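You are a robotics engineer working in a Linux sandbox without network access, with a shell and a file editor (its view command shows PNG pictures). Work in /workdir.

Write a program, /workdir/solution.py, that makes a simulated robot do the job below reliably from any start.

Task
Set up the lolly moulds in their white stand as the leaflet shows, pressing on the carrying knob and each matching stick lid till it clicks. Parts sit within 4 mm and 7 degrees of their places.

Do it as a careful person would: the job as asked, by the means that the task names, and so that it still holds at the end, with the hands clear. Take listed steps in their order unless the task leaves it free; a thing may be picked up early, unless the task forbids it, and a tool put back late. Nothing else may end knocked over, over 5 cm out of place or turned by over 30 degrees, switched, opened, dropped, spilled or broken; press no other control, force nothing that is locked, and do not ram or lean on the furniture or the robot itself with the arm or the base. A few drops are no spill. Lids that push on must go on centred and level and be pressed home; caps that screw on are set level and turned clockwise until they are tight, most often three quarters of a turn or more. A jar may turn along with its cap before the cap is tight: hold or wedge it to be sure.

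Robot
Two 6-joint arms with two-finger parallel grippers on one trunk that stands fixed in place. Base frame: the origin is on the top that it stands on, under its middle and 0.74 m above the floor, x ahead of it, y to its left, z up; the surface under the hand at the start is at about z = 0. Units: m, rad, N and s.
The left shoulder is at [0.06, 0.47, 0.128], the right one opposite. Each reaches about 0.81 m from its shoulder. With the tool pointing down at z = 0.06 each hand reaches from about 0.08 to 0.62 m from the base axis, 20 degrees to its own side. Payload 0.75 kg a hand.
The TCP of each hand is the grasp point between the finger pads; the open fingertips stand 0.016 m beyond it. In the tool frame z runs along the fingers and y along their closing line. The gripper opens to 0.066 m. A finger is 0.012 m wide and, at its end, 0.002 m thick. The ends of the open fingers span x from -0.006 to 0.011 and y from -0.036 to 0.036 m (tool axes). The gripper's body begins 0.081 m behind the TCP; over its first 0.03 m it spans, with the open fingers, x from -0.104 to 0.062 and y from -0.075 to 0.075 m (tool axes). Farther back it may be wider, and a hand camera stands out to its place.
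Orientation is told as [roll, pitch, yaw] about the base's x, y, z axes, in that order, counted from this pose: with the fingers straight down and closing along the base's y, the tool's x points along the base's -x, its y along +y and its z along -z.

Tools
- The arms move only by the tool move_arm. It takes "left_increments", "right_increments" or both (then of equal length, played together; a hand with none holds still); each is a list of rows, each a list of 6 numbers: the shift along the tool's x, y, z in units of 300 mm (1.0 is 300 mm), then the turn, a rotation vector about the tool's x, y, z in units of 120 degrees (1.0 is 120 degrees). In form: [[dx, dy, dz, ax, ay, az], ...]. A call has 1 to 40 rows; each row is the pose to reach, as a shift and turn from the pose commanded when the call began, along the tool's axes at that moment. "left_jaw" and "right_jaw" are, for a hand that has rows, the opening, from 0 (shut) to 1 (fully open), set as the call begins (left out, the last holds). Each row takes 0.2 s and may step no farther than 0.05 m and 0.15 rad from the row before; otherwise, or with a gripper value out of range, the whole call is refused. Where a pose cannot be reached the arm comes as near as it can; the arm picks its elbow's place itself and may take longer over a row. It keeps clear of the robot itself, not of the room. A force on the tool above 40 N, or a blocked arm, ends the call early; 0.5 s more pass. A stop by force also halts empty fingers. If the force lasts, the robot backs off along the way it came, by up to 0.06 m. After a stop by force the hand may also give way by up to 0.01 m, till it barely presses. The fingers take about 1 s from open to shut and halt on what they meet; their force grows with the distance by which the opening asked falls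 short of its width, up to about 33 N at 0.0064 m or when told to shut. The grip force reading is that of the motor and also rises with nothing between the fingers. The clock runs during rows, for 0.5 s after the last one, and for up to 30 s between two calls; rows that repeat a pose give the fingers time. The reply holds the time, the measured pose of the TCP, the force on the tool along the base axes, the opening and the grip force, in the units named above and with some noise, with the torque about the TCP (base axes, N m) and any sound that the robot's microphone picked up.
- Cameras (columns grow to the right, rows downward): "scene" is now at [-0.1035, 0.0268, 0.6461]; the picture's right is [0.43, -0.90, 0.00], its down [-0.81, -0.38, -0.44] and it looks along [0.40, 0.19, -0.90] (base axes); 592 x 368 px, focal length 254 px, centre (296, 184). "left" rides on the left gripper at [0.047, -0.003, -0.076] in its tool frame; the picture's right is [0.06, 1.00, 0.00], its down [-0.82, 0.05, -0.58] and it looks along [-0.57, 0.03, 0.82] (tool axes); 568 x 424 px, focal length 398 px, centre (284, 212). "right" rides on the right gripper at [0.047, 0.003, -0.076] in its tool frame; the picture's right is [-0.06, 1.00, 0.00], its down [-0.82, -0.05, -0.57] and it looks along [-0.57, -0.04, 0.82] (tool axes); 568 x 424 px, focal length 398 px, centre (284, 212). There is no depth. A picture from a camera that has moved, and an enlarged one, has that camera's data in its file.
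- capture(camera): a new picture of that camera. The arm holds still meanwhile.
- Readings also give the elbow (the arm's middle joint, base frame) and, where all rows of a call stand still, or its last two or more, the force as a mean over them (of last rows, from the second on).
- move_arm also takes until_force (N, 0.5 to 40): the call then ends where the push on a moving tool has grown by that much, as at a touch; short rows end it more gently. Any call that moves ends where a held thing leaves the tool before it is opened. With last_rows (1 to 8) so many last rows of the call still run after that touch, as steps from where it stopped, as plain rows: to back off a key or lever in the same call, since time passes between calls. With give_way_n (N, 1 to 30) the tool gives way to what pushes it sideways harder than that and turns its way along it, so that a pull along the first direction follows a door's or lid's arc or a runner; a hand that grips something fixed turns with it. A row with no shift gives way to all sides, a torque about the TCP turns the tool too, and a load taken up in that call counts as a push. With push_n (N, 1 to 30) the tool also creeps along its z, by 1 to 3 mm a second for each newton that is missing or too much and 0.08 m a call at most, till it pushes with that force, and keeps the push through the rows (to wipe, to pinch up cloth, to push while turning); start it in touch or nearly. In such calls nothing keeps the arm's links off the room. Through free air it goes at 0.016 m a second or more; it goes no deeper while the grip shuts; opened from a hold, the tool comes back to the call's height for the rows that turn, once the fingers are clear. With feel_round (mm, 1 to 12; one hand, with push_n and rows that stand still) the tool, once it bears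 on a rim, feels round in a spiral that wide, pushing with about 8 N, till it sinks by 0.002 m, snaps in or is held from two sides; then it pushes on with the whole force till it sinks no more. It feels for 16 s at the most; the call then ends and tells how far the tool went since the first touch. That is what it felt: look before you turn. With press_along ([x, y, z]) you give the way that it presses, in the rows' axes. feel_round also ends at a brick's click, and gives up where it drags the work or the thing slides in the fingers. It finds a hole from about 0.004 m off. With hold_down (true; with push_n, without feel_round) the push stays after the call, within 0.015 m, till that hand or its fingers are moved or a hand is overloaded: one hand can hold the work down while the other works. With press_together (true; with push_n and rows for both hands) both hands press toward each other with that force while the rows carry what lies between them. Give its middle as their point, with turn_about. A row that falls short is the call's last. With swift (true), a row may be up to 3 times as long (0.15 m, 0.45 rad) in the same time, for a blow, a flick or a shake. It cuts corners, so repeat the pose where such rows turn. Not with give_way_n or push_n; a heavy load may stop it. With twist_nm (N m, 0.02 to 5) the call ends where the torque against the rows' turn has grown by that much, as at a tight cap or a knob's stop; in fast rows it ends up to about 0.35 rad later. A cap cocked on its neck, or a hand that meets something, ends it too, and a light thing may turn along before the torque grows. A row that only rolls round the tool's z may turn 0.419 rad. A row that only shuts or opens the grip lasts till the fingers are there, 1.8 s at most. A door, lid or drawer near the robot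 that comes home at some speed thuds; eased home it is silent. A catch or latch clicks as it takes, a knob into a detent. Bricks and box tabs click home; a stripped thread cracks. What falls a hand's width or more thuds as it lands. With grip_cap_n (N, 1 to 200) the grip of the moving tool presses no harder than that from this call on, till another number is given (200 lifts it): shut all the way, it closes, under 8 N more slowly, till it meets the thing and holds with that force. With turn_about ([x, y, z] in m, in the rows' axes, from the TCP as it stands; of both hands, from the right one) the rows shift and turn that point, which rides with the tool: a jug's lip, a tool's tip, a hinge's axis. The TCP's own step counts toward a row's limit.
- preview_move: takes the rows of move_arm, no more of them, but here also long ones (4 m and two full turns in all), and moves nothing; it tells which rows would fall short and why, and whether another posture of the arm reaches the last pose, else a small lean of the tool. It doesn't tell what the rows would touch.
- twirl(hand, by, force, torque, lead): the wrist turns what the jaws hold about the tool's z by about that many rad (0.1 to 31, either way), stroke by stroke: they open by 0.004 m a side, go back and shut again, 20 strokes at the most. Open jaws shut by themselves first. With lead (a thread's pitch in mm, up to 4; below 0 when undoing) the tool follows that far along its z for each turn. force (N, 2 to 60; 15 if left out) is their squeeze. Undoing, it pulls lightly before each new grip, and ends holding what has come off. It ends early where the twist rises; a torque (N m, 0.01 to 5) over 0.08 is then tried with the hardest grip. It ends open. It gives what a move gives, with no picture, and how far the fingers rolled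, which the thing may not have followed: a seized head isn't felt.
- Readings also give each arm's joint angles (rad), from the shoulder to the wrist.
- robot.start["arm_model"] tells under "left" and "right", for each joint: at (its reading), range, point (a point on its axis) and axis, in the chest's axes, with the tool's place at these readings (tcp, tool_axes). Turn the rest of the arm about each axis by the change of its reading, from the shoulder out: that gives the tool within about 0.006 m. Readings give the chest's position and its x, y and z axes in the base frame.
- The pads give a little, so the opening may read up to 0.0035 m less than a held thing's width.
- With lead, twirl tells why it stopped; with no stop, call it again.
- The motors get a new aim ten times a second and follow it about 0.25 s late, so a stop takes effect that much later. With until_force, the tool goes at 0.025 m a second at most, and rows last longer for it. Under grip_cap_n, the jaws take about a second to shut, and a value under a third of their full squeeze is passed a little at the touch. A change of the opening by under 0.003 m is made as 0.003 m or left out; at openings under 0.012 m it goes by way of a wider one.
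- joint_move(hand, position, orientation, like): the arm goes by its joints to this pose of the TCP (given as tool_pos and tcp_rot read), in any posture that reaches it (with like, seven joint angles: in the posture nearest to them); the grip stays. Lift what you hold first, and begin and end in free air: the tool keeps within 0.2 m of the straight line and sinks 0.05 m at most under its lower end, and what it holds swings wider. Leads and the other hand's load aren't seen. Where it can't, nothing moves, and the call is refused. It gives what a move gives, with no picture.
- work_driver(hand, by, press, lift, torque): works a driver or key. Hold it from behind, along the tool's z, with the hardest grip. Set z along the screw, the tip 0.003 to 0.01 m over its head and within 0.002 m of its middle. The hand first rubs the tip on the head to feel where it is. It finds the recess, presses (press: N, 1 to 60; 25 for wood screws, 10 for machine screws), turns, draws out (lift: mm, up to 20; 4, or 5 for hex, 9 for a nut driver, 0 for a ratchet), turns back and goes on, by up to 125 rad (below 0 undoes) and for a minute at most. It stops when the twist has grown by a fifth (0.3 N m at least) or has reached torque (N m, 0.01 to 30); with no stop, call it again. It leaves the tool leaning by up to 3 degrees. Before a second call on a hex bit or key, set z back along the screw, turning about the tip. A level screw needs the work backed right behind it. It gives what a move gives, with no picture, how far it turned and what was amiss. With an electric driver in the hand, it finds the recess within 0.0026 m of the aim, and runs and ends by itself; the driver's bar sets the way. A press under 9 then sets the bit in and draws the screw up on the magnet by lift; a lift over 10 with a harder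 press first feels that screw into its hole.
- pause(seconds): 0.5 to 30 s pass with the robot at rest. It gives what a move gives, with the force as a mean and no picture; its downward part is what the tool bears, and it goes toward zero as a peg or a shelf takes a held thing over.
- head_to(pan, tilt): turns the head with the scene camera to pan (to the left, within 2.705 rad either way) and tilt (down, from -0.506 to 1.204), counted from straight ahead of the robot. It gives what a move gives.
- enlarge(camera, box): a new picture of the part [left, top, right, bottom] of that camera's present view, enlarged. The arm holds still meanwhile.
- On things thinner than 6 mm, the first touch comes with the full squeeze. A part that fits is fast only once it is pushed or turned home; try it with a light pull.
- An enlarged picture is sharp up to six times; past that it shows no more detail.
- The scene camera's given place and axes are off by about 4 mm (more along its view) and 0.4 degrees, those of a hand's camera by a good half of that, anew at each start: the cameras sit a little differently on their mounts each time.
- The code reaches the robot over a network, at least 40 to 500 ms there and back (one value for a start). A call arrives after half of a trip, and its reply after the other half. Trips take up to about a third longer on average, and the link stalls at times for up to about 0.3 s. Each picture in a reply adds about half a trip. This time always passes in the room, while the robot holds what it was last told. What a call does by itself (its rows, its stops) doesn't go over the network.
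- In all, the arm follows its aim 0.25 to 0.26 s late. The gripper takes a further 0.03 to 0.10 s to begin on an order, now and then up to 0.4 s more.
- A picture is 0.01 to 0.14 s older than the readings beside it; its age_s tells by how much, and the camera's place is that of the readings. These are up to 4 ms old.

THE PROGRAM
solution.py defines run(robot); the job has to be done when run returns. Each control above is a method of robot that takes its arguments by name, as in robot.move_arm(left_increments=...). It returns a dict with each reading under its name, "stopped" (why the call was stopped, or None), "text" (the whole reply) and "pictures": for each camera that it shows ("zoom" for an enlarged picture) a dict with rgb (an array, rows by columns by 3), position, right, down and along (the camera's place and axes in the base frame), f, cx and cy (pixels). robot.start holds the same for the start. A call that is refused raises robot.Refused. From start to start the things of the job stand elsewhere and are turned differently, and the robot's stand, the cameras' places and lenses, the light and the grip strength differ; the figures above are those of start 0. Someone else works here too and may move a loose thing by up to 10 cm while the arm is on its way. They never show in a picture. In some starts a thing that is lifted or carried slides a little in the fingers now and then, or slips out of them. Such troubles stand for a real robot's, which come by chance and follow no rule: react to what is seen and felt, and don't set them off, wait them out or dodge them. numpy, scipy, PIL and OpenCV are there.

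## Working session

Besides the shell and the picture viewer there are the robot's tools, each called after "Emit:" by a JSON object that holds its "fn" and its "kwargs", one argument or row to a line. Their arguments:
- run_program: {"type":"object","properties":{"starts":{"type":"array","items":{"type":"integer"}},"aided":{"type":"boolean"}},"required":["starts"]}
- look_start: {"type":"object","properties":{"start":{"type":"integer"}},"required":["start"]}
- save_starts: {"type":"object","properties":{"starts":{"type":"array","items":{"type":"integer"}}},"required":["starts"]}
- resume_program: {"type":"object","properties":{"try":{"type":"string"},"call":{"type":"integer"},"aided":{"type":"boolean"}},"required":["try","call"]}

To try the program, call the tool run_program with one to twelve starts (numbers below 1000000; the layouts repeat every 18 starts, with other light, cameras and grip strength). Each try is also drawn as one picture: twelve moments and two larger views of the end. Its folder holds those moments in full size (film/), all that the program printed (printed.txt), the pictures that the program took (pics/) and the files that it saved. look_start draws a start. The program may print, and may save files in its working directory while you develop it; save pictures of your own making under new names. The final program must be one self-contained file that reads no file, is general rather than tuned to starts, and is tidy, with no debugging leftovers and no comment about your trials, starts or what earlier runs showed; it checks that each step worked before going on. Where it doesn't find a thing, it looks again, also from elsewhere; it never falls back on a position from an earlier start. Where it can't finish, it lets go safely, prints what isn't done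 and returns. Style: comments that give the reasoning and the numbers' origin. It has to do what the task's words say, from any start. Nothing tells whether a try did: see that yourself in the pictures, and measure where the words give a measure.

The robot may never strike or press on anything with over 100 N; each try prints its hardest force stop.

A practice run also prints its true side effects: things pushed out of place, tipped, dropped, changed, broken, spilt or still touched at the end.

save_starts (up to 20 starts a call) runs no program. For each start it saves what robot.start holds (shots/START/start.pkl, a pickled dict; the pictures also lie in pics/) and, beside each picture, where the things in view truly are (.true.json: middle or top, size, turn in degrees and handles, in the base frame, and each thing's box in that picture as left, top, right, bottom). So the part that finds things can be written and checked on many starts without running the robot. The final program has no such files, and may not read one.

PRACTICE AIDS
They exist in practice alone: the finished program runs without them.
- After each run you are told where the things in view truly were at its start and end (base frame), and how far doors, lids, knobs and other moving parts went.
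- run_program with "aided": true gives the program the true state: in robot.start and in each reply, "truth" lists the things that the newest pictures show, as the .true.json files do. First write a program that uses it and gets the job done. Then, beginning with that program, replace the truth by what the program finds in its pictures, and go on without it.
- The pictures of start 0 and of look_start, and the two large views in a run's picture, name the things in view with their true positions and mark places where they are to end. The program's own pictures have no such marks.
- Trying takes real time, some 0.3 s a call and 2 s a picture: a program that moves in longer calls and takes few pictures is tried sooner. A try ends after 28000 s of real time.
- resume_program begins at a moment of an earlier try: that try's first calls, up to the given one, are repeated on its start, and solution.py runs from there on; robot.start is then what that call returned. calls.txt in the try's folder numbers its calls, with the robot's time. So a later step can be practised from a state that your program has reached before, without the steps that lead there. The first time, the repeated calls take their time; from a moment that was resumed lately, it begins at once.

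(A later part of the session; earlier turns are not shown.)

```bash
cd /workdir; cat src/p1_geom.py src/p2_shapes.py
```

```text
import collections
import contextlib
import functools
import heapq
import itertools

import cv2
import numpy as np
from scipy.spatial import ConvexHull
from scipy.spatial.transform import Rotation

MM = 0.001
DEG = np.pi / 180
X, Y, Z = np.eye(3)


# --------------------------------------------------------------------------------------
# Poses: 4 x 4 matrices that take a thing's own axes into the base frame
# --------------------------------------------------------------------------------------

def pose(rotation=np.eye(3), place=(0, 0, 0)):
    T = np.eye(4)
    T[:3, :3], T[:3, 3] = rotation, place
    return T


def shift(x, y, z):
    return pose(place=(x, y, z))


def turn(axis, angle=1.0):
    return pose(cv2.Rodrigues(np.asarray(axis, float) * angle)[0])


def inv(T):
    return pose(T[:3, :3].T, -T[:3, :3].T @ T[:3, 3])


def carry(T, points):
    return np.asarray(points) @ T[:3, :3].T + T[:3, 3]


def unit(v):
    return v / np.maximum(np.linalg.norm(v, axis=-1, keepdims=True), 1e-12)


def rotvec(R):
    return Rotation.from_matrix(R[:3, :3]).as_rotvec()


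def nudged(T, step):
    """T shifted by step[:3] and turned about its own origin by step[3:] (base axes)."""
    return pose(turn(step[3:])[:3, :3] @ T[:3, :3], T[:3, 3] + step[:3])


def between(A, B):
    """The step that nudges A into B."""
    return np.r_[B[:3, 3] - A[:3, 3], rotvec(B[:3, :3] @ A[:3, :3].T)]


def apart(A, B):
    """Distance and angle between two poses."""
    step = between(A, B)
    return np.linalg.norm(step[:3]), np.linalg.norm(step[3:])


def angle_between(a, b):
    return np.arccos(np.clip(np.dot(unit(a), unit(b)), -1, 1))


def yaw_of(T):
    return np.arctan2(T[1, 0], T[0, 0])


# --------------------------------------------------------------------------------------
# Shapes: unions of convex solids, with points along their edges for the edge fitter
# --------------------------------------------------------------------------------------

def along_segment(a, b, spacing):
    count = max(1, int(round(np.linalg.norm(b - a) / spacing)))
    return a + np.outer((np.arange(count) + 0.5) / count, b - a)


class Shape:
    """solids: point clouds, each standing for its convex hull. rims: (outline, depth) of
    level rims, anticlockwise about +z, that show as lines inside the silhouette. A depth is
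    the thickness of the plate round a hole: where its wall shows, the lower edge is the sharp one."""

    def __init__(self, solids, rims=(), spacing=2 * MM):
        self.corners = [np.asarray(points, float) for points in solids]
        self.spacing = spacing
        self.planes, edges = [], []
        for points in self.corners:
            hull = ConvexHull(points)
            self.planes.append(np.unique(hull.equations.round(7), axis=0))
            for i, j in ((i, j) for i, row in enumerate(hull.neighbors) for j in row if i < j):
                n1, n2 = hull.equations[i, :3], hull.equations[j, :3]
                if n1 @ n2 < 0.99995:
                    a, b = points[np.intersect1d(hull.simplices[i], hull.simplices[j])]
                    if np.linalg.norm(b - a) > 0.3 * spacing:
                        edges += [(p, unit(b - a), n1, n2) for p in along_segment(a, b, spacing)]
        self.edges = np.array(edges).reshape(-1, 4, 3)
        lines = [(p, unit(b - a), np.cross(Z, unit(b - a)), depth * Z)
                 for rim, depth in rims for a, b in zip(rim, np.roll(rim, -1, 0))
                 if np.linalg.norm(b - a) > 0.3 * spacing for p in along_segment(a, b, spacing)]
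        self.lines = np.array(lines).reshape(-1, 4, 3)
        everything = np.vstack(self.corners)
        self.middle = (everything.min(0) + everything.max(0)) / 2
        self.half = (everything.max(0) - everything.min(0)) / 2
        self.radius = np.linalg.norm(everything - self.middle, axis=1).max()

    def blocks(self, eye, points, reach=1.0, grow=0.0):
        """Which of the rays from the eye to the points (times reach) pass through the shape?"""
        hit = np.zeros(len(points), bool)
        rays = points - eye
        for planes in self.planes:
            start = planes[:, :3] @ eye + planes[:, 3] - grow
            slope = rays @ planes[:, :3].T
            cut = -start / np.where(np.abs(slope) < 1e-12, 1e-12, slope)
            enter = np.where(slope < 0, cut, 0).max(1)
            leave = np.where(slope >= 0, cut, reach).min(1)
            hit |= enter < np.minimum(leave, reach)
        return hit

    def distance(self, points):
        """Distance of points from the shape (a lower bound near corners; negative inside)."""
        return np.min([(points @ p[:, :3].T + p[:, 3]).max(-1) for p in self.planes], axis=0)

    def clearance(self, T, points, limit):
        """The least distance of points (base frame) from the shape at T, up to a limit."""
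        points = (points - T[:3, 3]) @ T[:3, :3]
        points = points[(np.abs(points - self.middle) < self.half + limit).all(1)]
        return min(self.distance(points).min(), limit) if len(points) else limit

    def outline(self, eye):
        """Points, tangents and outward directions of what an eye sees of the shape's edges,
        and which of them lie on the silhouette."""
        point, tangent, n1, n2 = self.edges.transpose(1, 0, 2)
        view = eye - point
        keep = ((n1 * view).sum(1) > 0) != ((n2 * view).sum(1) > 0)
        point, tangent, view = point[keep], tangent[keep], view[keep]
        out = unit(np.cross(tangent, view))
        out *= np.sign((out * (n1 + n2)[keep]).sum(1))[:, None]
        # A point is on the silhouette if a ray just beside it misses the whole shape.
        keep = ~self.blocks(eye, point + 0.7 * MM * out, reach=10.0)
        point, tangent, out = point[keep], tangent[keep], out[keep]
        on_silhouette = np.ones(len(point), bool)
        if len(self.lines):
            p, t, wall, depth = self.lines.transpose(1, 0, 2)
            o = unit(np.cross(t, eye - p))
            keep = ((unit(eye - p)[:, 2] > 0.15) & ~self.blocks(eye, p + 0.3 * MM * Z)
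                    & self.blocks(eye, p + 0.7 * MM * o, reach=10.0)
                    & self.blocks(eye, p - 0.7 * MM * o, reach=10.0))
            p = p - depth * (((eye - p) * wall).sum(1) > 0)[:, None]
            point, tangent = np.vstack([point, p[keep]]), np.vstack([tangent, t[keep]])
            out = np.vstack([out, o[keep]])
            on_silhouette = np.r_[on_silhouette, np.zeros(keep.sum(), bool)]
        return point, tangent, out, on_silhouette


def oblong(width, length, radius, z, facets=3, middle=(0, 0)):
    """A rectangle with rounded corners at height z, anticlockwise."""
    points = []
    for quarter, (sx, sy) in enumerate(((1, 1), (-1, 1), (-1, -1), (1, -1))):
        for k in range(facets + 1 if radius else 1):
            a = (quarter + k / facets) * np.pi / 2
            points.append((middle[0] + sx * (width / 2 - radius) + radius * np.cos(a),
                           middle[1] + sy * (length / 2 - radius) + radius * np.sin(a), z))
    return np.array(points)


def ring(radius, z, facets=24):
    a = np.arange(facets) * 2 * np.pi / facets
    return np.c_[radius * np.cos(a), radius * np.sin(a), np.full(facets, z)]


def box(xs, ys, zs):
    return np.array(list(itertools.product(xs, ys, zs)), float)


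def blade(thickness, profile):
    """A flat piece, thin along x; profile lists (half width, z)."""
    return np.array([(sx * thickness / 2, sy * w, z) for w, z in profile
                     for sx in (-1, 1) for sy in (-1, 1)])


# --------------------------------------------------------------------------------------
# The parts of the set, in mm, measured by fitting these models to enlarged pictures
# --------------------------------------------------------------------------------------

def slab(width, length, radius, z0, z1):
    return np.vstack([oblong(width, length, radius, z0), oblong(width, length, radius, z1)])


def in_mm(solids, rims=(), spacing=1.5):
    return Shape([s * MM for s in solids], [(r * MM, d * MM) for r, d in rims], spacing * MM)


# The stand: origin under its middle, x along the rows. Its floor's edge is too dark to
# show, so the model has only the floor's upper face.
FLOOR_Z, DECK_Z, STUD_Z = 6 * MM, 50 * MM, 63 * MM
SLOTS = [(50 * column, 43 * row) for row in (1, -1) for column in (-1, 0, 1)]
STAND = in_mm([slab(168, 156, 11, 44.5, 50), slab(168, 156, 11, 5.3, 6.2),
               np.vstack([ring(6, 50, 16), ring(6, 62, 16), ring(5, 63, 16)]),
               box((-79, -75), (-70, 70), (6, 45)), box((75, 79), (-70, 70), (6, 45))],
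              [(oblong(24.7, 48.5, 0, 50, middle=slot), 5.5) for slot in SLOTS]
              + [(oblong(168, 156, 11, 50), 0)], spacing=2.5)

# A mould: origin in the middle of its bottom, thin along x. It tapers, so its bottom
# enters a slot with 1.5 to 2 mm to spare all round.
MOULD_H = 85 * MM
MOULD = in_mm([np.vstack([oblong(24, 48, 5, 85), oblong(20.5, 45.3, 6, 0)])],
              [(oblong(24, 48, 5, 85), 0), (oblong(20, 44, 4, 85), 0)])

# A lid: origin in the middle of its plate's underside, z towards the handle, thin along x.
# The solids are plate, plug, stick and handle; the plug has 2 mm to spare in a mould.
LID = in_mm([slab(30, 54, 8, 0, 3.5), slab(16.3, 40, 3, -7, 0),
             blade(3.3, [(5.3, 0), (5.3, -52.5), (2, -58.2)]),
             blade(11.4, [(8, 3.5), (10.8, 35.8), (8.9, 42.7), (4.3, 45.6), (0, 45.8)])])

# The knob: origin in the middle of its foot, which has the hole for the stud.
KNOB_PROFILE = [(13.3, 0), (13.3, 4.8), (10, 15), (8, 78.8), (14, 86), (14, 98), (9.2, 103)]
KNOB = in_mm([np.vstack([ring(*a), ring(*b)]) for a, b in zip(KNOB_PROFILE, KNOB_PROFILE[1:])])

# The wooden drying holder: top, floor and end walls. Lids stand in it or poke into its open sides.
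HOLDER = in_mm([slab(72, 276, 4, 62, 70), slab(72, 276, 4, 0, 8),
                box((-33, 33), (-138, -130), (8, 62)), box((-33, 33), (130, 138), (8, 62))],
               [(oblong(72, 276, 4, 70), 0)], spacing=4)

# A leaflet: an A3 sheet that leans back on a steeper prop. Its section, x away from the reader:
LEAFLET_SECTION = np.array([(-96.5, 0), (38.5, 265), (96.5, 0)])
LEAFLET = in_mm([np.vstack([box((x - 0.5, x + 0.5), (-210, 210), [z]) for x, z in LEAFLET_SECTION[k:k + 2]])
                 for k in (0, 1)], spacing=8)


def skin(corners, spacing):
    """Points all over the hull of the corners."""
    points = []
    for a, b, c in corners[ConvexHull(corners).simplices]:
        n = int(max(np.linalg.norm(b - a), np.linalg.norm(c - a)) / spacing * 1.5) + 1
        points += [a + (b - a) * i / n + (c - a) * j / n for i in range(n + 1) for j in range(n + 1 - i)]
    points = np.vstack([corners, points])
    return points[np.unique(np.round(points / spacing), axis=0, return_index=True)[1]]


def lying(shape, tilted, foot=0.0):
    """The shape's pose when it is tilted so, with its middle over the origin."""
    x, y, _ = carry(tilted, shape.middle)
    return shift(-x, -y, foot - carry(tilted, np.vstack(shape.corners))[:, 2].min()) @ tilted


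def resting(shape, tilted, period, foot=0.0):
    """One way to rest, at every 10 degrees of yaw up to the shape's symmetry."""
    return [turn(Z, yaw * DEG) @ lying(shape, tilted, foot) for yaw in range(0, period, 10)]


class Kind:
    """rests: the poses to look for; rare_rests: those after a fall. slack: how far (m, rad) a
    true rest may differ in height and tilt; things that lie may lean on a neighbour."""

    def __init__(self, name, shape, slack=None, rests=(), rare_rests=()):
        self.name, self.shape, self.slack = name, shape, slack
        self.rests, self.rare_rests = list(rests), list(rare_rests)
        self.skin = np.vstack([skin(corners, shape.radius / 14) for corners in shape.corners])
        self.rests_on_mat = [T for T in self.rests + self.rare_rests if carry(T, self.skin)[:, 2].min() < 3 * MM]


LEVEL = np.eye(4)
stand_kind = Kind("stand", STAND, (0.1 * MM, 0.1 * DEG), resting(STAND, LEVEL, 180, foot=5.3 * MM))
holder_kind = Kind("holder", HOLDER, (0.3 * MM, 0.3 * DEG), resting(HOLDER, LEVEL, 180))
knob_kind = Kind("knob", KNOB, (1.0 * MM, 1.5 * DEG), resting(KNOB, turn(Y, 90 * DEG), 360),
                 [lying(KNOB, LEVEL)])
mould_kind = Kind("mould", MOULD, (0.3 * MM, 0.5 * DEG), resting(MOULD, LEVEL, 180),
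                  resting(MOULD, turn(Y, 91 * DEG), 360) + resting(MOULD, turn(X, 91 * DEG), 360))
# A lid lies on its plate and handle with the stick in the air, or stands in the drying holder.
# After a fall it may rest on its stick instead of its handle, and on an end of its plate.
lid_kind = Kind("lid", LID, (2.0 * MM, 6 * DEG),
                resting(LID, turn(Y, 102 * DEG), 360) + resting(LID, LEVEL, 180, foot=12 * MM),
                sum((resting(LID, turn(axis, tilt * DEG), 360) for axis, tilt in ((X, 113), (X, 67), (Y, 77))), []))


# --------------------------------------------------------------------------------------
# The hand, in mm along the tool's axes, from the robot's data and from pictures of it
# --------------------------------------------------------------------------------------

FULL_GAP, FINGERTIP = 66 * MM, 16 * MM
FINGERS = {s: in_mm([np.vstack([box((-2.1, 7.9), (0, 1.7 * s), [16.1]),
                                box((-24, 20), (6 * s, 28.5 * s), [-45])])], spacing=1.0)
           for s in (1, -1)}
JAWS = {s: [FINGERS[s].corners[0], box((-26, 24), (3 * s, 34 * s), (-81, -45)) * MM] for s in (1, -1)}
HAND_BODY = [corners * MM for corners in (
    box((-22, 22), (-75, 75), (-125, -81)),     # the rail of the jaws
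    box((-35, 35), (-25, 25), (-235, -81)),     # motor and wrist
    box((-104, -25), (-23, 23), (-150, -85)),   # the bracket on the far side from the camera
    box((36, 62), (-12, 12), (-97, -72)))]      # the camera
FOREARM_SHAPE = in_mm([box((-30, 30), (-45, 45), (-30, 330))], spacing=50)
JAW_SKIN = {s: np.vstack([skin(JAWS[s][0], 4 * MM), skin(JAWS[s][1], 7 * MM)]) for s in (1, -1)}
BODY_SKIN = np.vstack([skin(corners, 9 * MM) for corners in HAND_BODY])


@functools.cache
def hand_points(gap):
    return np.vstack([JAW_SKIN[s] + s * gap / 2 * Y for s in (1, -1)] + [BODY_SKIN])


@functools.cache
def hand_shape(gap):
    return Shape([corners + s * gap / 2 * Y for s in (1, -1) for corners in JAWS[s]] + HAND_BODY, spacing=0.05)
```

```bash
cd /workdir; cat src/p3_view.py src/p4_kin.py
```

```text
# --------------------------------------------------------------------------------------
# Pictures: colour classes, and fitting a shape's edges to them
# --------------------------------------------------------------------------------------

def ramp(x, zero, one):
    return np.clip((x - zero) / (one - zero), 0, 1)


def sample(image, uv):
    """The image at picture points (pixel k has its middle at k + 0.5)."""
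    uv = (np.asarray(uv) - 0.5).astype(np.float32)
    flat = uv.reshape(-1, uv.shape[-2], 2)
    got = cv2.remap(image, flat[..., 0], flat[..., 1], cv2.INTER_LINEAR,
                    borderMode=cv2.BORDER_REPLICATE)
    return got.reshape(uv.shape[:-1] + image.shape[2:])


def camera_pose(picture):
    axes = np.c_[picture["right"], picture["down"], picture["along"]]
    return pose(Rotation.from_matrix(axes).as_matrix(), picture["position"])


def colour_ratios(rgb):
    """The logs of red and of blue over green, and green. The 6 keeps grain in the dark from
    looking like colour."""
    logs = np.log(rgb + 6.0)
    return logs[..., 0] - logs[..., 1], logs[..., 2] - logs[..., 1], rgb[..., 1]


def mat_tone(picture):
    """The commonest colour on the top in the head's picture: that of the mat which covers it."""
    view = View(picture, "scene", (0, 0, 100))
    x, y, _ = view.on_level(np.indices(view.size).T, 0.0).transpose(2, 0, 1)
    tones = np.dstack(colour_ratios(view.rgb))[(np.abs(x - 0.3) < 0.2) & (np.abs(y - 0.1) < 0.42)]
    alike = [(np.abs(tones - tone) < (0.04, 0.06, 0.2 * tone[2])).all(1) for tone in tones[::len(tones) // 200]]
    return np.median(tones[max(alike, key=np.sum)], axis=0)


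class View:
    """A picture with its camera. The mat serves as the grey card against colour casts: tone is
    its colour_ratios as they are expected, and last as this camera last saw them."""

    def __init__(self, picture, name, tone, last=None):
        self.name, self.T = name, camera_pose(picture)
        self.f, self.centre = picture["f"], np.array([picture["cx"], picture["cy"]])
        self.rgb = cv2.GaussianBlur(picture["rgb"].astype(np.float32), (0, 0), 0.7)
        self.size = np.array(self.rgb.shape[1::-1])
        red, blue, green = colour_ratios(self.rgb)
        lit = (green > 0.6 * tone[2]) & (green < 1.7 * tone[2])
        for _ in range(2):
            r, b = red - tone[0], blue - tone[1]
            mat = lit & (r > -0.18) & (r < 0.1) & (np.abs(b) < 0.2) & (r + b < 0.12)  # not white in shadow
            if mat.mean() < 0.12:
                tone = tone if last is None else last
                break
            tone = [float(np.median(channel[mat])) for channel in (red, blue, green)]
        self.tone = tone
        # Log colour ratios against white; the mat lies at (-0.16, -0.12) from it.
        self.red, self.blue = red - tone[0] - 0.16, blue - tone[1] - 0.12
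        self.light = self.rgb.max(2) / tone[2]
        self.maps = {}

    @property
    def eye(self):
        return self.T[:3, 3]

    def colour(self, name):
        """How surely each pixel has this colour, from 0 to 1. The limits lie in the gaps
        between the clusters that the things form in the plane of the two ratios."""
        if name not in self.maps:
            r, b, v = self.red, self.blue, self.light
            yellow_side = 0.14 - 0.12 * b - r
            shaded = self.name != "scene"  # a hand casts its shadow on what its camera sees
            rule = {
                "pink": lambda: ramp(r, 0.10, 0.22) * ramp(b, -0.10, -0.02) * ramp(v, 0.35, 0.5),
                "teal": lambda: ramp(r, -0.25, -0.38) * ramp(b, -0.40, -0.28),
                "yellow": lambda: ramp(b, -0.38, -0.58) * ramp(yellow_side, -0.03, 0.03),
                "wood": lambda: ramp(r, 0.06, 0.14) * ramp(b, -0.08, -0.16)
                * np.maximum(ramp(yellow_side, 0.03, -0.03), ramp(b, -0.45, -0.3)),
                "white": lambda: ramp(np.abs(r), 0.17, 0.11) * ramp(np.abs(b), 0.24, 0.14)
                * np.maximum(ramp(v, 1.15, 1.6), shaded * ramp(v, 0.5, 0.8) * ramp(r, -0.1, -0.05)),
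                "mat": lambda: ramp(np.abs(r + 0.16), 0.13, 0.08) * ramp(np.abs(b + 0.16), 0.24, 0.16)
                * ramp(v, 1.9, 1.6),
                "black": lambda: ramp(v, 0.85, 0.6) * ramp(r, -0.13, -0.07) * ramp(r, 0.35, 0.22)
                * ramp(b, -0.45, -0.3),
            }[name]
            self.maps[name] = rule().astype(np.float32)
        return self.maps[name]

    def depth(self, points):
        return (np.asarray(points) - self.eye) @ self.T[:3, 2]

    def project(self, points):
        local = (np.asarray(points) - self.eye) @ self.T[:3, :3]
        return self.centre + self.f * local[..., :2] / np.maximum(local[..., 2:], 1e-4)

    def shows(self, points, margin=0):
        uv = self.project(points)
        return (self.depth(points) > 0.015) & (uv > margin).all(-1) & (uv < self.size - margin).all(-1)

    def on_level(self, uv, z):
        """Where the rays of picture points meet the level z."""
        uv = np.asarray(uv, float)
        rays = np.concatenate([(uv - self.centre) / self.f, np.ones(uv.shape[:-1] + (1,))], -1)
        rays = rays @ self.T[:3, :3].T
        return self.eye + rays * ((z - self.eye[2]) / np.minimum(rays[..., 2:], -1e-3))

    def silhouette(self, shape, T, corner=(0, 0), size=None, scale=1.0):
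        size = self.size if size is None else size
        mask = np.zeros((int(size[1]), int(size[0])), np.uint8)
        for points in shape.corners:
            points = carry(T, points)
            points = points[self.depth(points) > 0.01]
            if len(points) > 2:
                uv = np.clip((self.project(points) - corner) * scale - 0.5, -2e4, 2e4)
                cv2.fillConvexPoly(mask, cv2.convexHull((uv * 16).astype(np.int32)), 1, shift=4)
        return mask


def find_edges(view, shape, T, colour, reach, covers):
    """Looks to both sides of the shape's expected edges, up to reach (m), for the picture's.
    Gives the shape's points, the picture normals, the found places, their weights, and which
    of them lie on the silhouette."""
    point, tangent, out, on_silhouette = shape.outline(carry(inv(T), view.eye))
    world = carry(T, point)
    keep = view.shows(world, 3)
    for cover in covers:
        if keep.any():
            local = inv(cover.pose())
            keep[keep] = ~cover.shape.blocks(carry(local, view.eye), carry(local, world[keep]), grow=1 * MM)
    if keep.sum() < 4:
        return None
    point, world, on_silhouette = point[keep], world[keep], on_silhouette[keep]
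    uv = view.project(world)
    way = unit(view.project(world + 1e-4 * tangent[keep] @ T[:3, :3].T) - uv)
    normal = way[:, ::-1] * (1, -1)
    normal *= np.sign(((view.project(world + 1e-4 * out[keep] @ T[:3, :3].T) - uv) * normal).sum(1))[:, None]

    span = np.clip(reach * view.f / np.median(view.depth(world)), 2.0, 45.0)
    steps = np.arange(-int(span) - 3, int(span) + 4)
    line = uv[:, None] + steps[None, :, None] * normal[:, None]
    rgb = sum(sample(view.rgb, line + k * way[:, None]) for k in (-1, 0, 1)) / 3
    change = np.linalg.norm(rgb[:, 4:-2] - rgb[:, 2:-4], axis=2)
    own = sample(view.colour(colour), line)
    inside, outside = np.maximum(own[:, :-6], own[:, 1:-5]), np.minimum(own[:, 6:], own[:, 5:-1])
    # A silhouette has the thing's colour inside and, as a rule, another outside.
    likely = np.where(on_silhouette[:, None], (0.03 + inside) * (1.15 - outside),
                      np.maximum(own[:, :-6], own[:, 6:]))
    peak = np.zeros(change.shape, bool)
    peak[:, 1:-1] = (change[:, 1:-1] >= change[:, :-2]) & (change[:, 1:-1] > change[:, 2:])
    clear = ramp(change, 3, 22) * likely * peak
    offsets = steps[3:-3]
    best = (clear * change ** 0.3 * np.exp(-0.5 * (offsets / (0.7 * span)) ** 2)).argmax(1)
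    rows, best = np.arange(len(best)), np.clip(best, 1, len(offsets) - 2)
    before, top, after = (change[rows, best + k] for k in (-1, 0, 1))
    fine = np.clip(0.5 * (before - after) / np.minimum(before - 2 * top + after, -1e-6), -0.5, 0.5)
    places = uv + (offsets[best] + fine)[:, None] * normal
    return point, normal, places, np.minimum(clear[rows, best], 1), on_silhouette


class Fit:
    """T: the pose. seen: the length of edge that was matched. share: that as a part of the
    length which should show. info: what the pictures tell about the pose."""

    def __init__(self, T, seen=0.0, share=0.0, info=np.zeros((6, 6))):
        self.T, self.seen, self.share, self.info = T, seen, share, info


def fit(view, shape, T, colour, prior, covers=(), about=None):
    """The pose near T whose edges best match the view. prior is the information held
    beforehand, about the pose 'about' (T if left out); covers are the things in the way."""
    about, swell = T if about is None else about, 0.0
    for reach in (6 * MM, 3.5 * MM, 2 * MM, 1 * MM):
        edges = find_edges(view, shape, T, colour, reach, covers)
        if edges is None:
            return Fit(T)
        point, normal, place, clarity, on_silhouette = edges
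        for tolerance in reach * np.array([1.0, 0.6, 0.4]):
            world = carry(T, point)
            uv, pixel = view.project(world), view.depth(world) / view.f
            misfit = (((uv - place) * normal).sum(1) + swell * on_silhouette) * pixel
            limit = np.maximum(tolerance, 1.2 * pixel)
            # Neighbouring points err alike, so each counts as good to 0.7 mm or a pixel only.
            weight = clarity / (1 + (misfit / limit) ** 2) ** 2 / np.maximum(0.7 * MM, pixel) ** 2
            push = np.c_[normal, -((uv - view.centre) * normal).sum(1) / view.f] @ view.T[:3, :3].T
            # Blur makes a silhouette swell or shrink by half a pixel: the seventh unknown.
            slope = np.c_[push, np.cross(world - T[:3, 3], push), on_silhouette * pixel]
            info, pull = slope.T @ (slope * weight[:, None]), -slope.T @ (misfit * weight)
            info[6, 6] += 1 / 0.5 ** 2
            pull -= np.r_[prior @ between(about, T), swell / 0.5 ** 2]
            step = np.linalg.solve(info + np.pad(prior, (0, 1)), pull)
            T, swell = nudged(T, step[:6]), swell + step[6]
    matched = (np.abs(misfit) < 1.5 * limit) & (clarity > 0.1)
    info = info[:6, :6] - np.outer(info[:6, 6], info[6, :6]) / info[6, 6]
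    return Fit(T, matched.sum() * shape.spacing, matched.mean(), info)


# --------------------------------------------------------------------------------------
# Arm kinematics. Lengths and ranges are those of robot.start["arm_model"]; the six angles
# are waist, shoulder, elbow, forearm roll, wrist pitch, tool roll, all right-handed.
# --------------------------------------------------------------------------------------

SHOULDER = {"left": np.array([0.06, 0.47, 0.128]), "right": np.array([0.06, -0.47, 0.128])}
OTHER = {"left": "right", "right": "left"}
UPPER_ARM, FOREARM, WRIST_TO_TCP = np.array([0.06, 0, 0.30]), 0.30, 0.20
LOWEST = np.array([-3.054, -1.815, 0.035, -3.054, -1.832, -3.054])
HIGHEST = np.array([3.054, 1.221, 3.106, 3.054, 2.199, 3.054])
TOOL_DOWN = np.diag([-1.0, 1.0, -1.0])


def about_y(a):
    c, s = np.cos(a), np.sin(a)
    return np.array([[c, 0, s], [0, 1, 0], [-s, 0, c]])


def about_z(a):
    c, s = np.cos(a), np.sin(a)
    return np.array([[c, -s, 0], [s, c, 0], [0, 0, 1]])


def chain(side, q):
    """The tool's pose, and a point and the direction of each joint's axis."""
    waist = about_z(q[0])
    elbow = SHOULDER[side] + waist @ about_y(q[1]) @ UPPER_ARM
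    forearm = waist @ about_y(q[1] + q[2])
    wrist = elbow + FOREARM * forearm[:, 2]
    hand = forearm @ about_z(q[3]) @ about_y(q[4])
    tool = pose(hand @ about_z(q[5]), wrist + WRIST_TO_TCP * hand[:, 2])
    return (tool, np.array([SHOULDER[side], SHOULDER[side], elbow, wrist, wrist, wrist]),
            np.array([Z, waist[:, 1], waist[:, 1], forearm[:, 2], hand[:, 1], hand[:, 2]]))


def jacobian(side, q):
    tool, points, axes = chain(side, q)
    return np.vstack([np.cross(axes, tool[:3, 3] - points).T, axes.T])


def solve_arm(side, T):
    """The angles for a tool pose, facing it with the elbow up and the wrist bent downwards
    (the one posture that this program uses), or None if it is too far or too near."""
    wrist = T[:3, 3] - WRIST_TO_TCP * T[:3, 2] - SHOULDER[side]
    upper, span = np.hypot(UPPER_ARM[0], UPPER_ARM[2]), np.sqrt(wrist @ wrist)
    cosine = (span ** 2 - upper ** 2 - FOREARM ** 2) / (2 * upper * FOREARM)
    if abs(cosine) > 1.02:  # a straight arm may read a millimetre or two longer than it is
        return None
    cosine = np.clip(cosine, -1, 1)
    bend, offset = np.arccos(cosine), np.arctan2(UPPER_ARM[0], UPPER_ARM[2])
    waist = np.arctan2(wrist[1], wrist[0])
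    shoulder = (np.arctan2(np.hypot(wrist[0], wrist[1]), wrist[2]) - offset
                - np.arctan2(FOREARM * np.sin(bend), upper + FOREARM * cosine))
    R = (about_z(waist) @ about_y(shoulder + bend + offset)).T @ T[:3, :3]
    return np.array([waist, shoulder, bend + offset, np.arctan2(R[1, 2], R[0, 2]),
                     np.arccos(np.clip(R[2, 2], -1, 1)), np.arctan2(R[2, 1], -R[2, 0])])


def read_pose(reply, side):
    turned = Rotation.from_euler("xyz", reply[side + "_tcp_rot"]).as_matrix()
    return pose(turned @ TOOL_DOWN, reply[side + "_tool_pos"])
```

```bash
cd /workdir; cat src/p5_world.py
```

```text
# --------------------------------------------------------------------------------------
# Searching a picture for a part by its silhouette
# --------------------------------------------------------------------------------------

PITCH = 2 * MM  # the size of a pixel, at the part, in which silhouettes are compared


def covered(view, things, corner=(0, 0), size=None, scale=1.0):
    size = view.size if size is None else size
    mask = np.zeros((int(size[1]), int(size[0])), np.uint8)
    for thing in things:
        mask |= view.silhouette(thing.shape, thing.pose(), corner, size, scale)
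    return mask


def grown(mask, pixels):
    return cv2.dilate(mask, np.ones((2 * pixels + 1,) * 2, np.uint8))


def surroundings(mask):
    """The band from 2 to 12 mm outside a silhouette."""
    return grown(mask, 6) - grown(mask, 1)


Support = collections.namedtuple("Support", "shown own mat around")


class Patch:
    """The picture round a point, at PITCH, as a map of where a colour speaks for a part (+1)
    and where the bare mat speaks against it (-1). What is covered or unseen says nothing."""

    def __init__(self, view, colour, point, radius, covers):
        self.view, self.point = view, point
        self.scale = view.depth(point) / view.f / PITCH
        self.half = int(radius / PITCH)
        self.uv = view.project(point)
        self.corner = self.uv - self.half / self.scale
        self.size = (2 * self.half, 2 * self.half)
        grid = self.corner + (np.dstack(np.meshgrid(*[np.arange(2 * self.half)] * 2)) + 0.5) / self.scale
        own, mat = (sample(view.colour(name), grid) for name in (colour, "mat"))
        alike, unlike = (covered(view, [thing for thing in covers if (thing.colour == colour) == same],
                                 self.corner, self.size, self.scale) > 0 for same in (True, False))
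        self.open = ((grid > 0) & (grid < view.size)).all(2) & ~alike & ~(unlike & (own < 0.5))
        self.own, self.mat = own * self.open, mat * self.open
        self.vote = 1.3 * self.own - 0.7 * self.mat - 0.3 * self.open.astype(np.float32)

    def support(self, shape, T):
        """The parts of the silhouette that show at all, that have the colour, and that are mat,
        and the part of its surroundings that has the colour too."""
        mask = self.view.silhouette(shape, T, self.corner, self.size, self.scale)
        return Support(*(layer[where].sum() / max(where.sum(), 1) for layer, where in (
            (self.open, mask > 0), (self.own, mask > 0), (self.mat, mask > 0), (self.own, surroundings(mask) > 0))))

    def slide(self, shape, T):
        """The best place, on its level, for the shape turned as in T: score and pose."""
        mask = self.view.silhouette(shape, T, self.corner, self.size, self.scale)
        if not mask.any():
            return 0.0, T
        rim = surroundings(mask)
        x, y, w, h = cv2.boundingRect(rim | mask)
        inner, rim = (layer[y:y + h, x:x + w] / np.float32(max(layer.sum(), 1)) for layer in (mask, rim))
        # Where the colour runs on past the outline, the silhouette is only part of something.
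        score = cv2.matchTemplate(self.vote, inner, cv2.TM_CCORR) - cv2.matchTemplate(self.own, rim, cv2.TM_CCORR)
        _, best, _, at = cv2.minMaxLoc(score)
        moved = self.view.on_level(self.uv + (np.array(at) - (x, y)) / self.scale, self.point[2])
        return best, shift(*(moved - self.point)) @ T


def candidates(view, shape, rests, colour, covers):
    """Rest poses whose silhouettes suit the picture, as (score, pose), best first. Silhouettes
    change with the line of sight, so they are drawn anew for each cell that shows the colour."""
    cell = 0.06
    free = view.colour(colour) * (1 - grown(covered(view, [t for t in covers if t.colour == colour]), 2))
    rows, columns = np.nonzero(cv2.erode(free, np.ones((2, 2), np.uint8)) > 0.5)
    points = view.on_level(np.c_[columns, rows] + 0.5, 0.03)
    points = points[on_table(points)]
    cells, which = np.unique(np.round(points[:, :2] / cell), axis=0, return_inverse=True)
    found = []
    for k in range(len(cells)):
        inside = points[which.ravel() == k]
        if len(inside) * (view.depth(inside[0]) / view.f) ** 2 < (14 * MM) ** 2:
            continue
        patch = Patch(view, colour, inside.mean(0), shape.radius + 0.045, covers)
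        if patch.mat.mean() < 0.1 or patch.own.sum() < 0.2 * (shape.radius / PITCH) ** 2:
            continue  # a wall or a leaflet, or too little of the colour
        trials = []
        for rest in rests:
            patch.point = view.on_level(patch.uv, carry(rest, shape.middle)[2])
            trials.append(patch.slide(shape, shift(*patch.point[:2], 0) @ rest))
        trials.sort(key=lambda trial: -trial[0])
        found += [(score, T) for score, T in trials[:8] if score > 0.25]
    distinct = []
    for score, T in sorted(found, key=lambda trial: -trial[0]):
        if all(d > 0.012 or a > 25 * DEG for d, a in (apart(T, other) for _, other in distinct)):
            distinct.append((score, T))
    return distinct


# --------------------------------------------------------------------------------------
# The world: one Kalman filter over the joints' offsets, the cameras' mounts and the parts
# --------------------------------------------------------------------------------------

UNKNOWNS = 6 * 24  # two arms, three cameras, four fingers, the holder and fourteen parts


def lever(arm):
    """Takes a shift and turn at one point to those at a point that lies 'arm' from it."""
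    return np.block([[np.eye(3), np.cross(arm, np.eye(3))], [np.zeros((3, 3)), np.eye(3)]])


def variance(place, angle, axes=np.eye(3)):
    """The covariance for these standard deviations (m, rad) along the given axes."""
    both = np.kron(np.eye(2), axes)
    return both @ np.diag(np.r_[np.broadcast_to(place, 3), np.broadcast_to(angle, 3)] ** 2) @ both.T


class Body:
    """Anything whose pose T, in the axes of its carrier, the filter estimates."""

    def __init__(self, world, T=LEVEL, carrier=None):
        self.rows = slice(6 * len(world.bodies), 6 * len(world.bodies) + 6)
        self.T, self.carrier = T, carrier
        world.bodies.append(self)

    def pose(self):
        return self.T if self.carrier is None else self.carrier.pose() @ self.T

    def slope(self, point):
        """How each unknown shifts and turns the body, taken at a point that rides on it."""
        J, axes = np.zeros((6, UNKNOWNS)), np.eye(3)
        if self.carrier is not None:
            J, axes = self.carrier.slope(point), self.carrier.pose()[:3, :3]
        J[:, self.rows] = lever(point - self.pose()[:3, 3]) @ np.kron(np.eye(2), axes)
        return J

    def correct(self, step):
        self.T = nudged(self.T, step)


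class Tool(Body):
    """The true tool: the joints stand where they read, plus offsets that stay all but constant."""

    def __init__(self, world, side):
        super().__init__(world)
        self.side, self.read, self.offset = side, np.zeros(6), np.zeros(6)

    def pose(self):
        return chain(self.side, self.read + self.offset)[0]

    def slope(self, point):
        J = np.zeros((6, UNKNOWNS))
        J[:, self.rows] = lever(point - self.pose()[:3, 3]) @ jacobian(self.side, self.read + self.offset)
        return J

    def correct(self, step):
        self.offset = self.offset + step


class Thing(Body):
    """A part of the set, or a finger. T is None while its place isn't known."""

    def __init__(self, world, kind, colour, T=None, carrier=None):
        super().__init__(world, T, carrier)
        self.kind, self.shape, self.colour = kind, kind.shape, colour
        self.former = None  # its last known pose
        self.failed = []    # the (side, grip) of picks that went wrong
        self.steps = 0      # handovers and attempts to put it in since it was picked up
        self.missed = 0     # checks in a row that didn't show it in the hand

    def __str__(self):
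        return f"{self.colour} {self.kind.name}"

    def middle(self):
        return carry(self.pose(), self.shape.middle)

    def placed(self):
        return self.T is not None and (not self.seated() or self.carrier.placed())

    def seated(self):
        return isinstance(self.carrier, Thing)

    def loose(self):
        return self.carrier is None and self.kind not in (stand_kind, holder_kind)

    def correct(self, step):
        if self.T is not None:
            super().correct(step)

    def play(self):
        """How far it may have been shifted unnoticed, or can move in its seat, in its carrier's axes."""
        if self.kind.name == "finger":
            return np.zeros((6, 6))
        if self.seated() and self.kind is mould_kind:  # it can tip about the deck
            L = lever((FLOOR_Z - DECK_Z) * Z)
            return L @ variance(0.4 * MM, (1.2 * DEG, 1.6 * DEG, 0.7 * DEG)) @ L.T
        if self.seated():
            return variance(0.6 * MM, 0.9 * DEG)
        if self.carrier is not None:  # it can slide between the pads and swing about them
            L = lever(self.T[:3, 3])
            swing = (1.2, 7, 1.5) if self.kind is mould_kind else (3, 7, 5)  # flat walls lie square to them
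            return L @ variance((4 * MM, 1 * MM, 4 * MM), np.array(swing) * DEG) @ L.T
        rise, tilt = self.kind.slack
        return variance((5 * MM, 5 * MM, rise), (tilt, tilt, 6 * DEG))


class Limb:
    """A hand or forearm, as something that hides things from the other cameras."""

    colour = "black"

    def __init__(self, shape, T):
        self.shape, self.T = shape, T

    def pose(self):
        return self.T

    def middle(self):
        return carry(self.T, self.shape.middle)


def on_table(points):
    """The part of the top that the arms reach."""
    return (points[..., 0] > -0.06) & (points[..., 0] < 0.72) & (np.abs(points[..., 1]) < 0.68)


class World:
    def __init__(self, start):
        self.bodies, self.P = [], np.zeros((UNKNOWNS, UNKNOWNS))
        self.relief = Relief()
        self.tools, self.cameras, self.fingers, self.mounts = {}, {"scene": Body(self)}, {}, {}
        for side in SHOULDER:
            tool = self.tools[side] = Tool(self, side)
            self.mounts[side] = inv(read_pose(start, side)) @ camera_pose(start["pictures"][side])
            self.cameras[side] = Body(self, self.mounts[side], tool)
            self.fingers[side] = {s: Thing(self, Kind("finger", FINGERS[s]), "black", LEVEL, tool)
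                                  for s in (1, -1)}
        self.stand, self.knob = Thing(self, stand_kind, "white"), Thing(self, knob_kind, "white")
        self.holder = Thing(self, holder_kind, "wood")
        self.things = [self.stand, self.holder, self.knob] + [
            Thing(self, kind, colour) for kind in (mould_kind, lid_kind)
            for colour in ("teal", "yellow", "pink") for _ in range(2)]

    def doubt_all(self):
        """The errors that the robot's data give for its joints and cameras."""
        self.P[:] = 0
        for name, camera in self.cameras.items():
            size = 1.0 if name == "scene" else 0.6
            self.loosen(camera, size ** 2 * variance((4 * MM, 4 * MM, 6 * MM), 0.4 * DEG, camera.T[:3, :3]))
        for tool in self.tools.values():
            self.loosen(tool, np.diag(np.array([1, 1.5, 1.5, 2.5, 2.5, 3]) * DEG) ** 2)
        for thing in self.known():
            self.loosen(thing, thing.play() + variance((0.05, 0.05, 0), 0))

    def loosen(self, body, covariance):
        self.P[body.rows, body.rows] += covariance

    def drift(self, side):
        """The offsets differ by about 0.05 degrees from posture to posture."""
        self.loosen(self.tools[side], np.eye(6) * (0.05 * DEG) ** 2)

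    def put(self, thing, T, carrier=None, covariance=None):
        """Starts a thing's estimate afresh at T (base frame; None if it is lost)."""
        thing.former = thing.pose() if thing.placed() else thing.former
        thing.T, thing.carrier = T if carrier is None else inv(carrier.pose()) @ T, carrier
        self.P[thing.rows] = self.P[:, thing.rows] = 0
        self.loosen(thing, thing.play() if covariance is None else covariance)

    def known(self):
        return [thing for thing in self.things if thing.placed()]

    def enter(self, view):
        """Puts the arm of a hand's camera where it stood for this view, and the view where it truly was."""
        if view.name in self.tools:
            self.tools[view.name].read = view.read
            self.set_gap(view.name, view.gap)
        view.T = self.cameras[view.name].pose()

    def set_gap(self, side, gap):
        for s, finger in self.fingers[side].items():
            finger.T = shift(0, s * gap / 2, 0)

    def covers(self, view, thing=None, point=None):
        """What may hide the thing at the point (or anything) in this view."""
        others = self.known()
        for side, tool in self.tools.items():
            if side == view.name:
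                others += self.fingers[side].values()
            elif view.live:
                q = tool.read + tool.offset
                T, points, _ = chain(side, q)
                others += [Limb(hand_shape(round(2 * self.fingers[side][1].T[1, 3], 3)), T),
                           Limb(FOREARM_SHAPE, pose(about_z(q[0]) @ about_y(q[1] + q[2]), points[2]))]
        if thing is None:
            return others
        way, reach = unit(point - view.eye), thing.shape.radius + 0.01
        return [other for other in others if other is not thing
                and np.linalg.norm(np.cross(other.middle() - view.eye, way)) < other.shape.radius + reach]

    def support(self, view, thing, T):
        """As Patch.support, for the thing at T."""
        middle = carry(T, thing.shape.middle)
        if view.depth(middle) < 0.03:
            return Support(0, 0, 0, 0)
        covers = [other for other in self.covers(view, thing, middle)
                  if other.colour != thing.colour or view.depth(other.middle()) < view.depth(middle) + 0.02]
        return Patch(view, thing.colour, middle, 1.4 * thing.shape.radius, covers).support(thing.shape, T)

    def sight(self, view, thing):
        """Measures a known thing in a view and corrects everything by it. Gives the fit, or
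        None if too little of the thing was found there."""
        T, middle = thing.pose(), thing.middle()
        if not view.shows(middle, -60):
            return None
        H = thing.slope(T[:3, 3]) - self.cameras[view.name].slope(T[:3, 3])
        # Even a perfect fit errs by a third of a pixel, and by what the shape leaves out. In
        # the thing's apparent size, that is an error of depth.
        sideways, ray = 0.15 * MM + 0.3 * view.depth(middle) / view.f, middle - view.eye
        floor = variance(sideways, sideways / thing.shape.radius)
        floor[:3, :3] += np.outer(ray, ray) * (2 * sideways / thing.shape.radius) ** 2
        tight = H @ self.P @ H.T + floor
        # A seated part can't shift, and a glimpse from the head is too little to tell that a held one has.
        bound = thing.seated() or thing.carrier and view.name == "scene" and self.support(view, thing, T).shown < 0.5
        loose = tight + H[:, thing.rows] @ thing.play() @ H[:, thing.rows].T * (not bound)
        covers = self.covers(view, thing, middle)
        start, across = T, view.T[:3, :2]
        doubt = np.sqrt(np.trace(across.T @ tight[:3, :3] @ across))
        if doubt > 5 * MM and thing.carrier is None and (view.live or view.name in self.tools):
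            patch = Patch(view, thing.colour, middle, thing.shape.radius + 0.015 + 2.5 * doubt, covers)
            start = patch.slide(thing.shape, T)[1]
        found = fit(view, thing.shape, start, thing.colour, np.linalg.inv(loose), covers, about=T)
        shown, own, mat, _ = self.support(view, thing, found.T)
        if found.seen < 0.04 or found.share < 0.45 or mat > 0.2 * shown or own < 0.4 * shown:
            return None

        # The fit was free to follow a thing that had shifted. If it agrees with the filter
        # (chi-square with six degrees of freedom), the thing is taken to have stayed.
        evidence = (np.linalg.inv(loose) + found.info) @ between(T, found.T)
        after = {stayed: np.linalg.inv(np.linalg.inv(S) + found.info)
                 for stayed, S in ((True, tight), (False, loose))}
        stayed = bool(evidence @ (after[False] - after[True]) @ evidence < 30)
        if not stayed:
            # It may also have strayed to a neighbour's edges, so a shift has to explain clearly more.
            held = fit(view, thing.shape, T, thing.colour, np.linalg.inv(tight), covers)
            if held.share > found.share - 0.12:
                found, stayed = held, True
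                evidence = (np.linalg.inv(tight) + found.info) @ between(T, found.T)
                after[True] = np.linalg.inv(np.linalg.inv(tight) + found.info)
            else:
                self.loosen(thing, thing.play())
        before = tight if stayed else loose
        gain = self.P @ H.T @ np.linalg.inv(before)
        step = gain @ after[stayed] @ evidence
        self.P -= gain @ (before - after[stayed]) @ gain.T
        for body in self.bodies:
            body.correct(step[body.rows])
        view.T = self.cameras[view.name].pose()
        found.stayed = stayed
        return found

    def observe(self, view, things):
        """Sights the things, those first that show best, and gives the fits by thing."""
        self.enter(view)
        order = sorted(things, key=lambda thing: (thing.seated(), np.linalg.norm(
            view.project(thing.middle()) - view.size * (0.5, 0.3)) / thing.shape.radius))
        fits = {thing: self.sight(view, thing) for thing in order}
        return {thing: found for thing, found in fits.items() if found}

    def refutes(self, view, thing):
        """Does the view show the bare mat where the thing should be?"""
        shown, own, mat, _ = self.support(view, thing, thing.pose())
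        return mat > 0.12 and mat > 0.35 * shown and mat > own

    def regain(self, views, thing):
        """Seeks a held part that has slid or swung between the pads, in views from different
        sides, since glare or a finger can mislead in any one. True if it has been found to have."""
        tool, votes, covers = thing.carrier.pose(), {}, {}
        for view in views:
            self.enter(view)
            covers[view] = [other for other in self.covers(view) if other is not thing]
            patch = Patch(view, thing.colour, tool[:3, 3], thing.shape.radius + 0.05, covers[view])
            votes[patch] = 2 * patch.own - patch.open

        def agreement(T):
            """The area (m2) of the silhouettes that has the part's colour, less that which hasn't."""
            return sum((vote * patch.view.silhouette(thing.shape, T, patch.corner, patch.size, patch.scale)).sum()
                       for patch, vote in votes.items()) * PITCH ** 2

        def fitted(T, prior):
            fits = []
            for view in views:
                fits.append(fit(view, thing.shape, T, thing.colour, prior + sum(f.info for f in fits), covers[view]))
                T = fits[-1].T
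            share = np.average([f.share for f in fits], weights=[0.01 + f.seen / max(f.share, 0.1) for f in fits])
            return share + agreement(T) / area, share, T

        trials = [tool @ shift(x, 0, z) @ turn(Y, swing * DEG) @ thing.T @ turn(Z, roll * DEG)
                  for x, z in box((-8, 0, 8), (-14, -7, 0, 7, 14), [0])[:, :2] * MM for swing in range(-108, 109, 9)
                  for roll in ((0, -24, 24) if thing.kind is lid_kind else (0,))]
        trials.sort(key=agreement)
        area, axes = max(agreement(trials[-1]), (15 * MM) ** 2), np.kron(np.eye(2), tool[:3, :3])
        tight = variance(1 * MM, 1 * DEG)
        loose = np.linalg.inv(axes @ thing.play() @ axes.T + tight)
        # A change has to explain clearly more than none, and a large one more than a small one.
        stayed, near = fitted(thing.pose(), np.linalg.inv(tight)), fitted(thing.pose(), loose)
        far = max((fitted(T, loose) for T in trials[-6:]), key=lambda found: found[0])
        score, share, T = far if far[0] > near[0] + 0.1 else near
        if share < 0.55 or score < stayed[0] + 0.1:
            return False
        self.put(thing, T, thing.carrier)
        for view in views:
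            self.observe(view, [thing])
        return True

    def search(self, view, others=(), rare=False):
        """Looks in a view for the things whose places aren't known. The other views must
        not refute a find; that rules out the pictures of parts on the leaflet."""
        self.enter(view)
        for (kind, colour), alike in itertools.groupby(self.things, lambda t: (t.kind, t.colour)):
            lost = [thing for thing in alike if thing.T is None]
            if not lost:
                continue
            finds, thing, prior = [], lost[0], np.linalg.inv(lost[0].play())
            rests = kind.rests + (kind.rare_rests if rare else [])
            for _, T in candidates(view, kind.shape, rests, colour, self.covers(view))[:10]:
                if thing is self.stand and thing.former is not None and T[:3, 0] @ thing.former[:3, 0] < 0:
                    T = T @ turn(Z, np.pi)
                thing.T = T  # for the moment, so that what it carries counts as cover
                found = fit(view, kind.shape, T, colour, prior, self.covers(view, thing, thing.middle()))
                shown, own, mat, around = self.support(view, thing, found.T)
                thing.T = None
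                if (found.share > 0.55 and shown > 0.4 and own > 0.6 * shown and mat < 0.12 * shown
                        and around < (0.18 if kind is knob_kind else 0.4)):
                    finds.append(found)
            for found in sorted(finds, key=lambda f: -f.share * f.seen):
                if lost and self.plausible(lost[0], found.T, view, others):
                    self.put(lost.pop(0), found.T)

    def plausible(self, thing, T, view, others):
        inner = carry(T, np.array([corners.mean(0) for corners in thing.shape.corners]))
        if any(other.shape.distance(carry(inv(other.pose()), inner)).min() < 1 * MM
               for other in self.known() if other is not self.holder):
            return False
        if any(LEAFLET.blocks(carry(inv(L), view.eye), carry(inv(L), inner)).all() for L in self.relief.leaflets):
            return False
        against = False
        for other in others:
            self.enter(other)
            shown, own, mat, _ = self.support(other, thing, T)
            against |= mat > 0.15 and mat > 0.4 * shown
        self.enter(view)
        return not against

    def calibrate(self, views):
        """The filter is linearised where it stands, at first some degrees off, so the survey
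        is gone through twice."""
        for _ in range(2):
            self.doubt_all()
            for view in views:
                if view.name in self.tools:
                    self.drift(view.name)
                    self.observe(view, self.fingers[view.name].values())
                self.observe(view, self.known())
```

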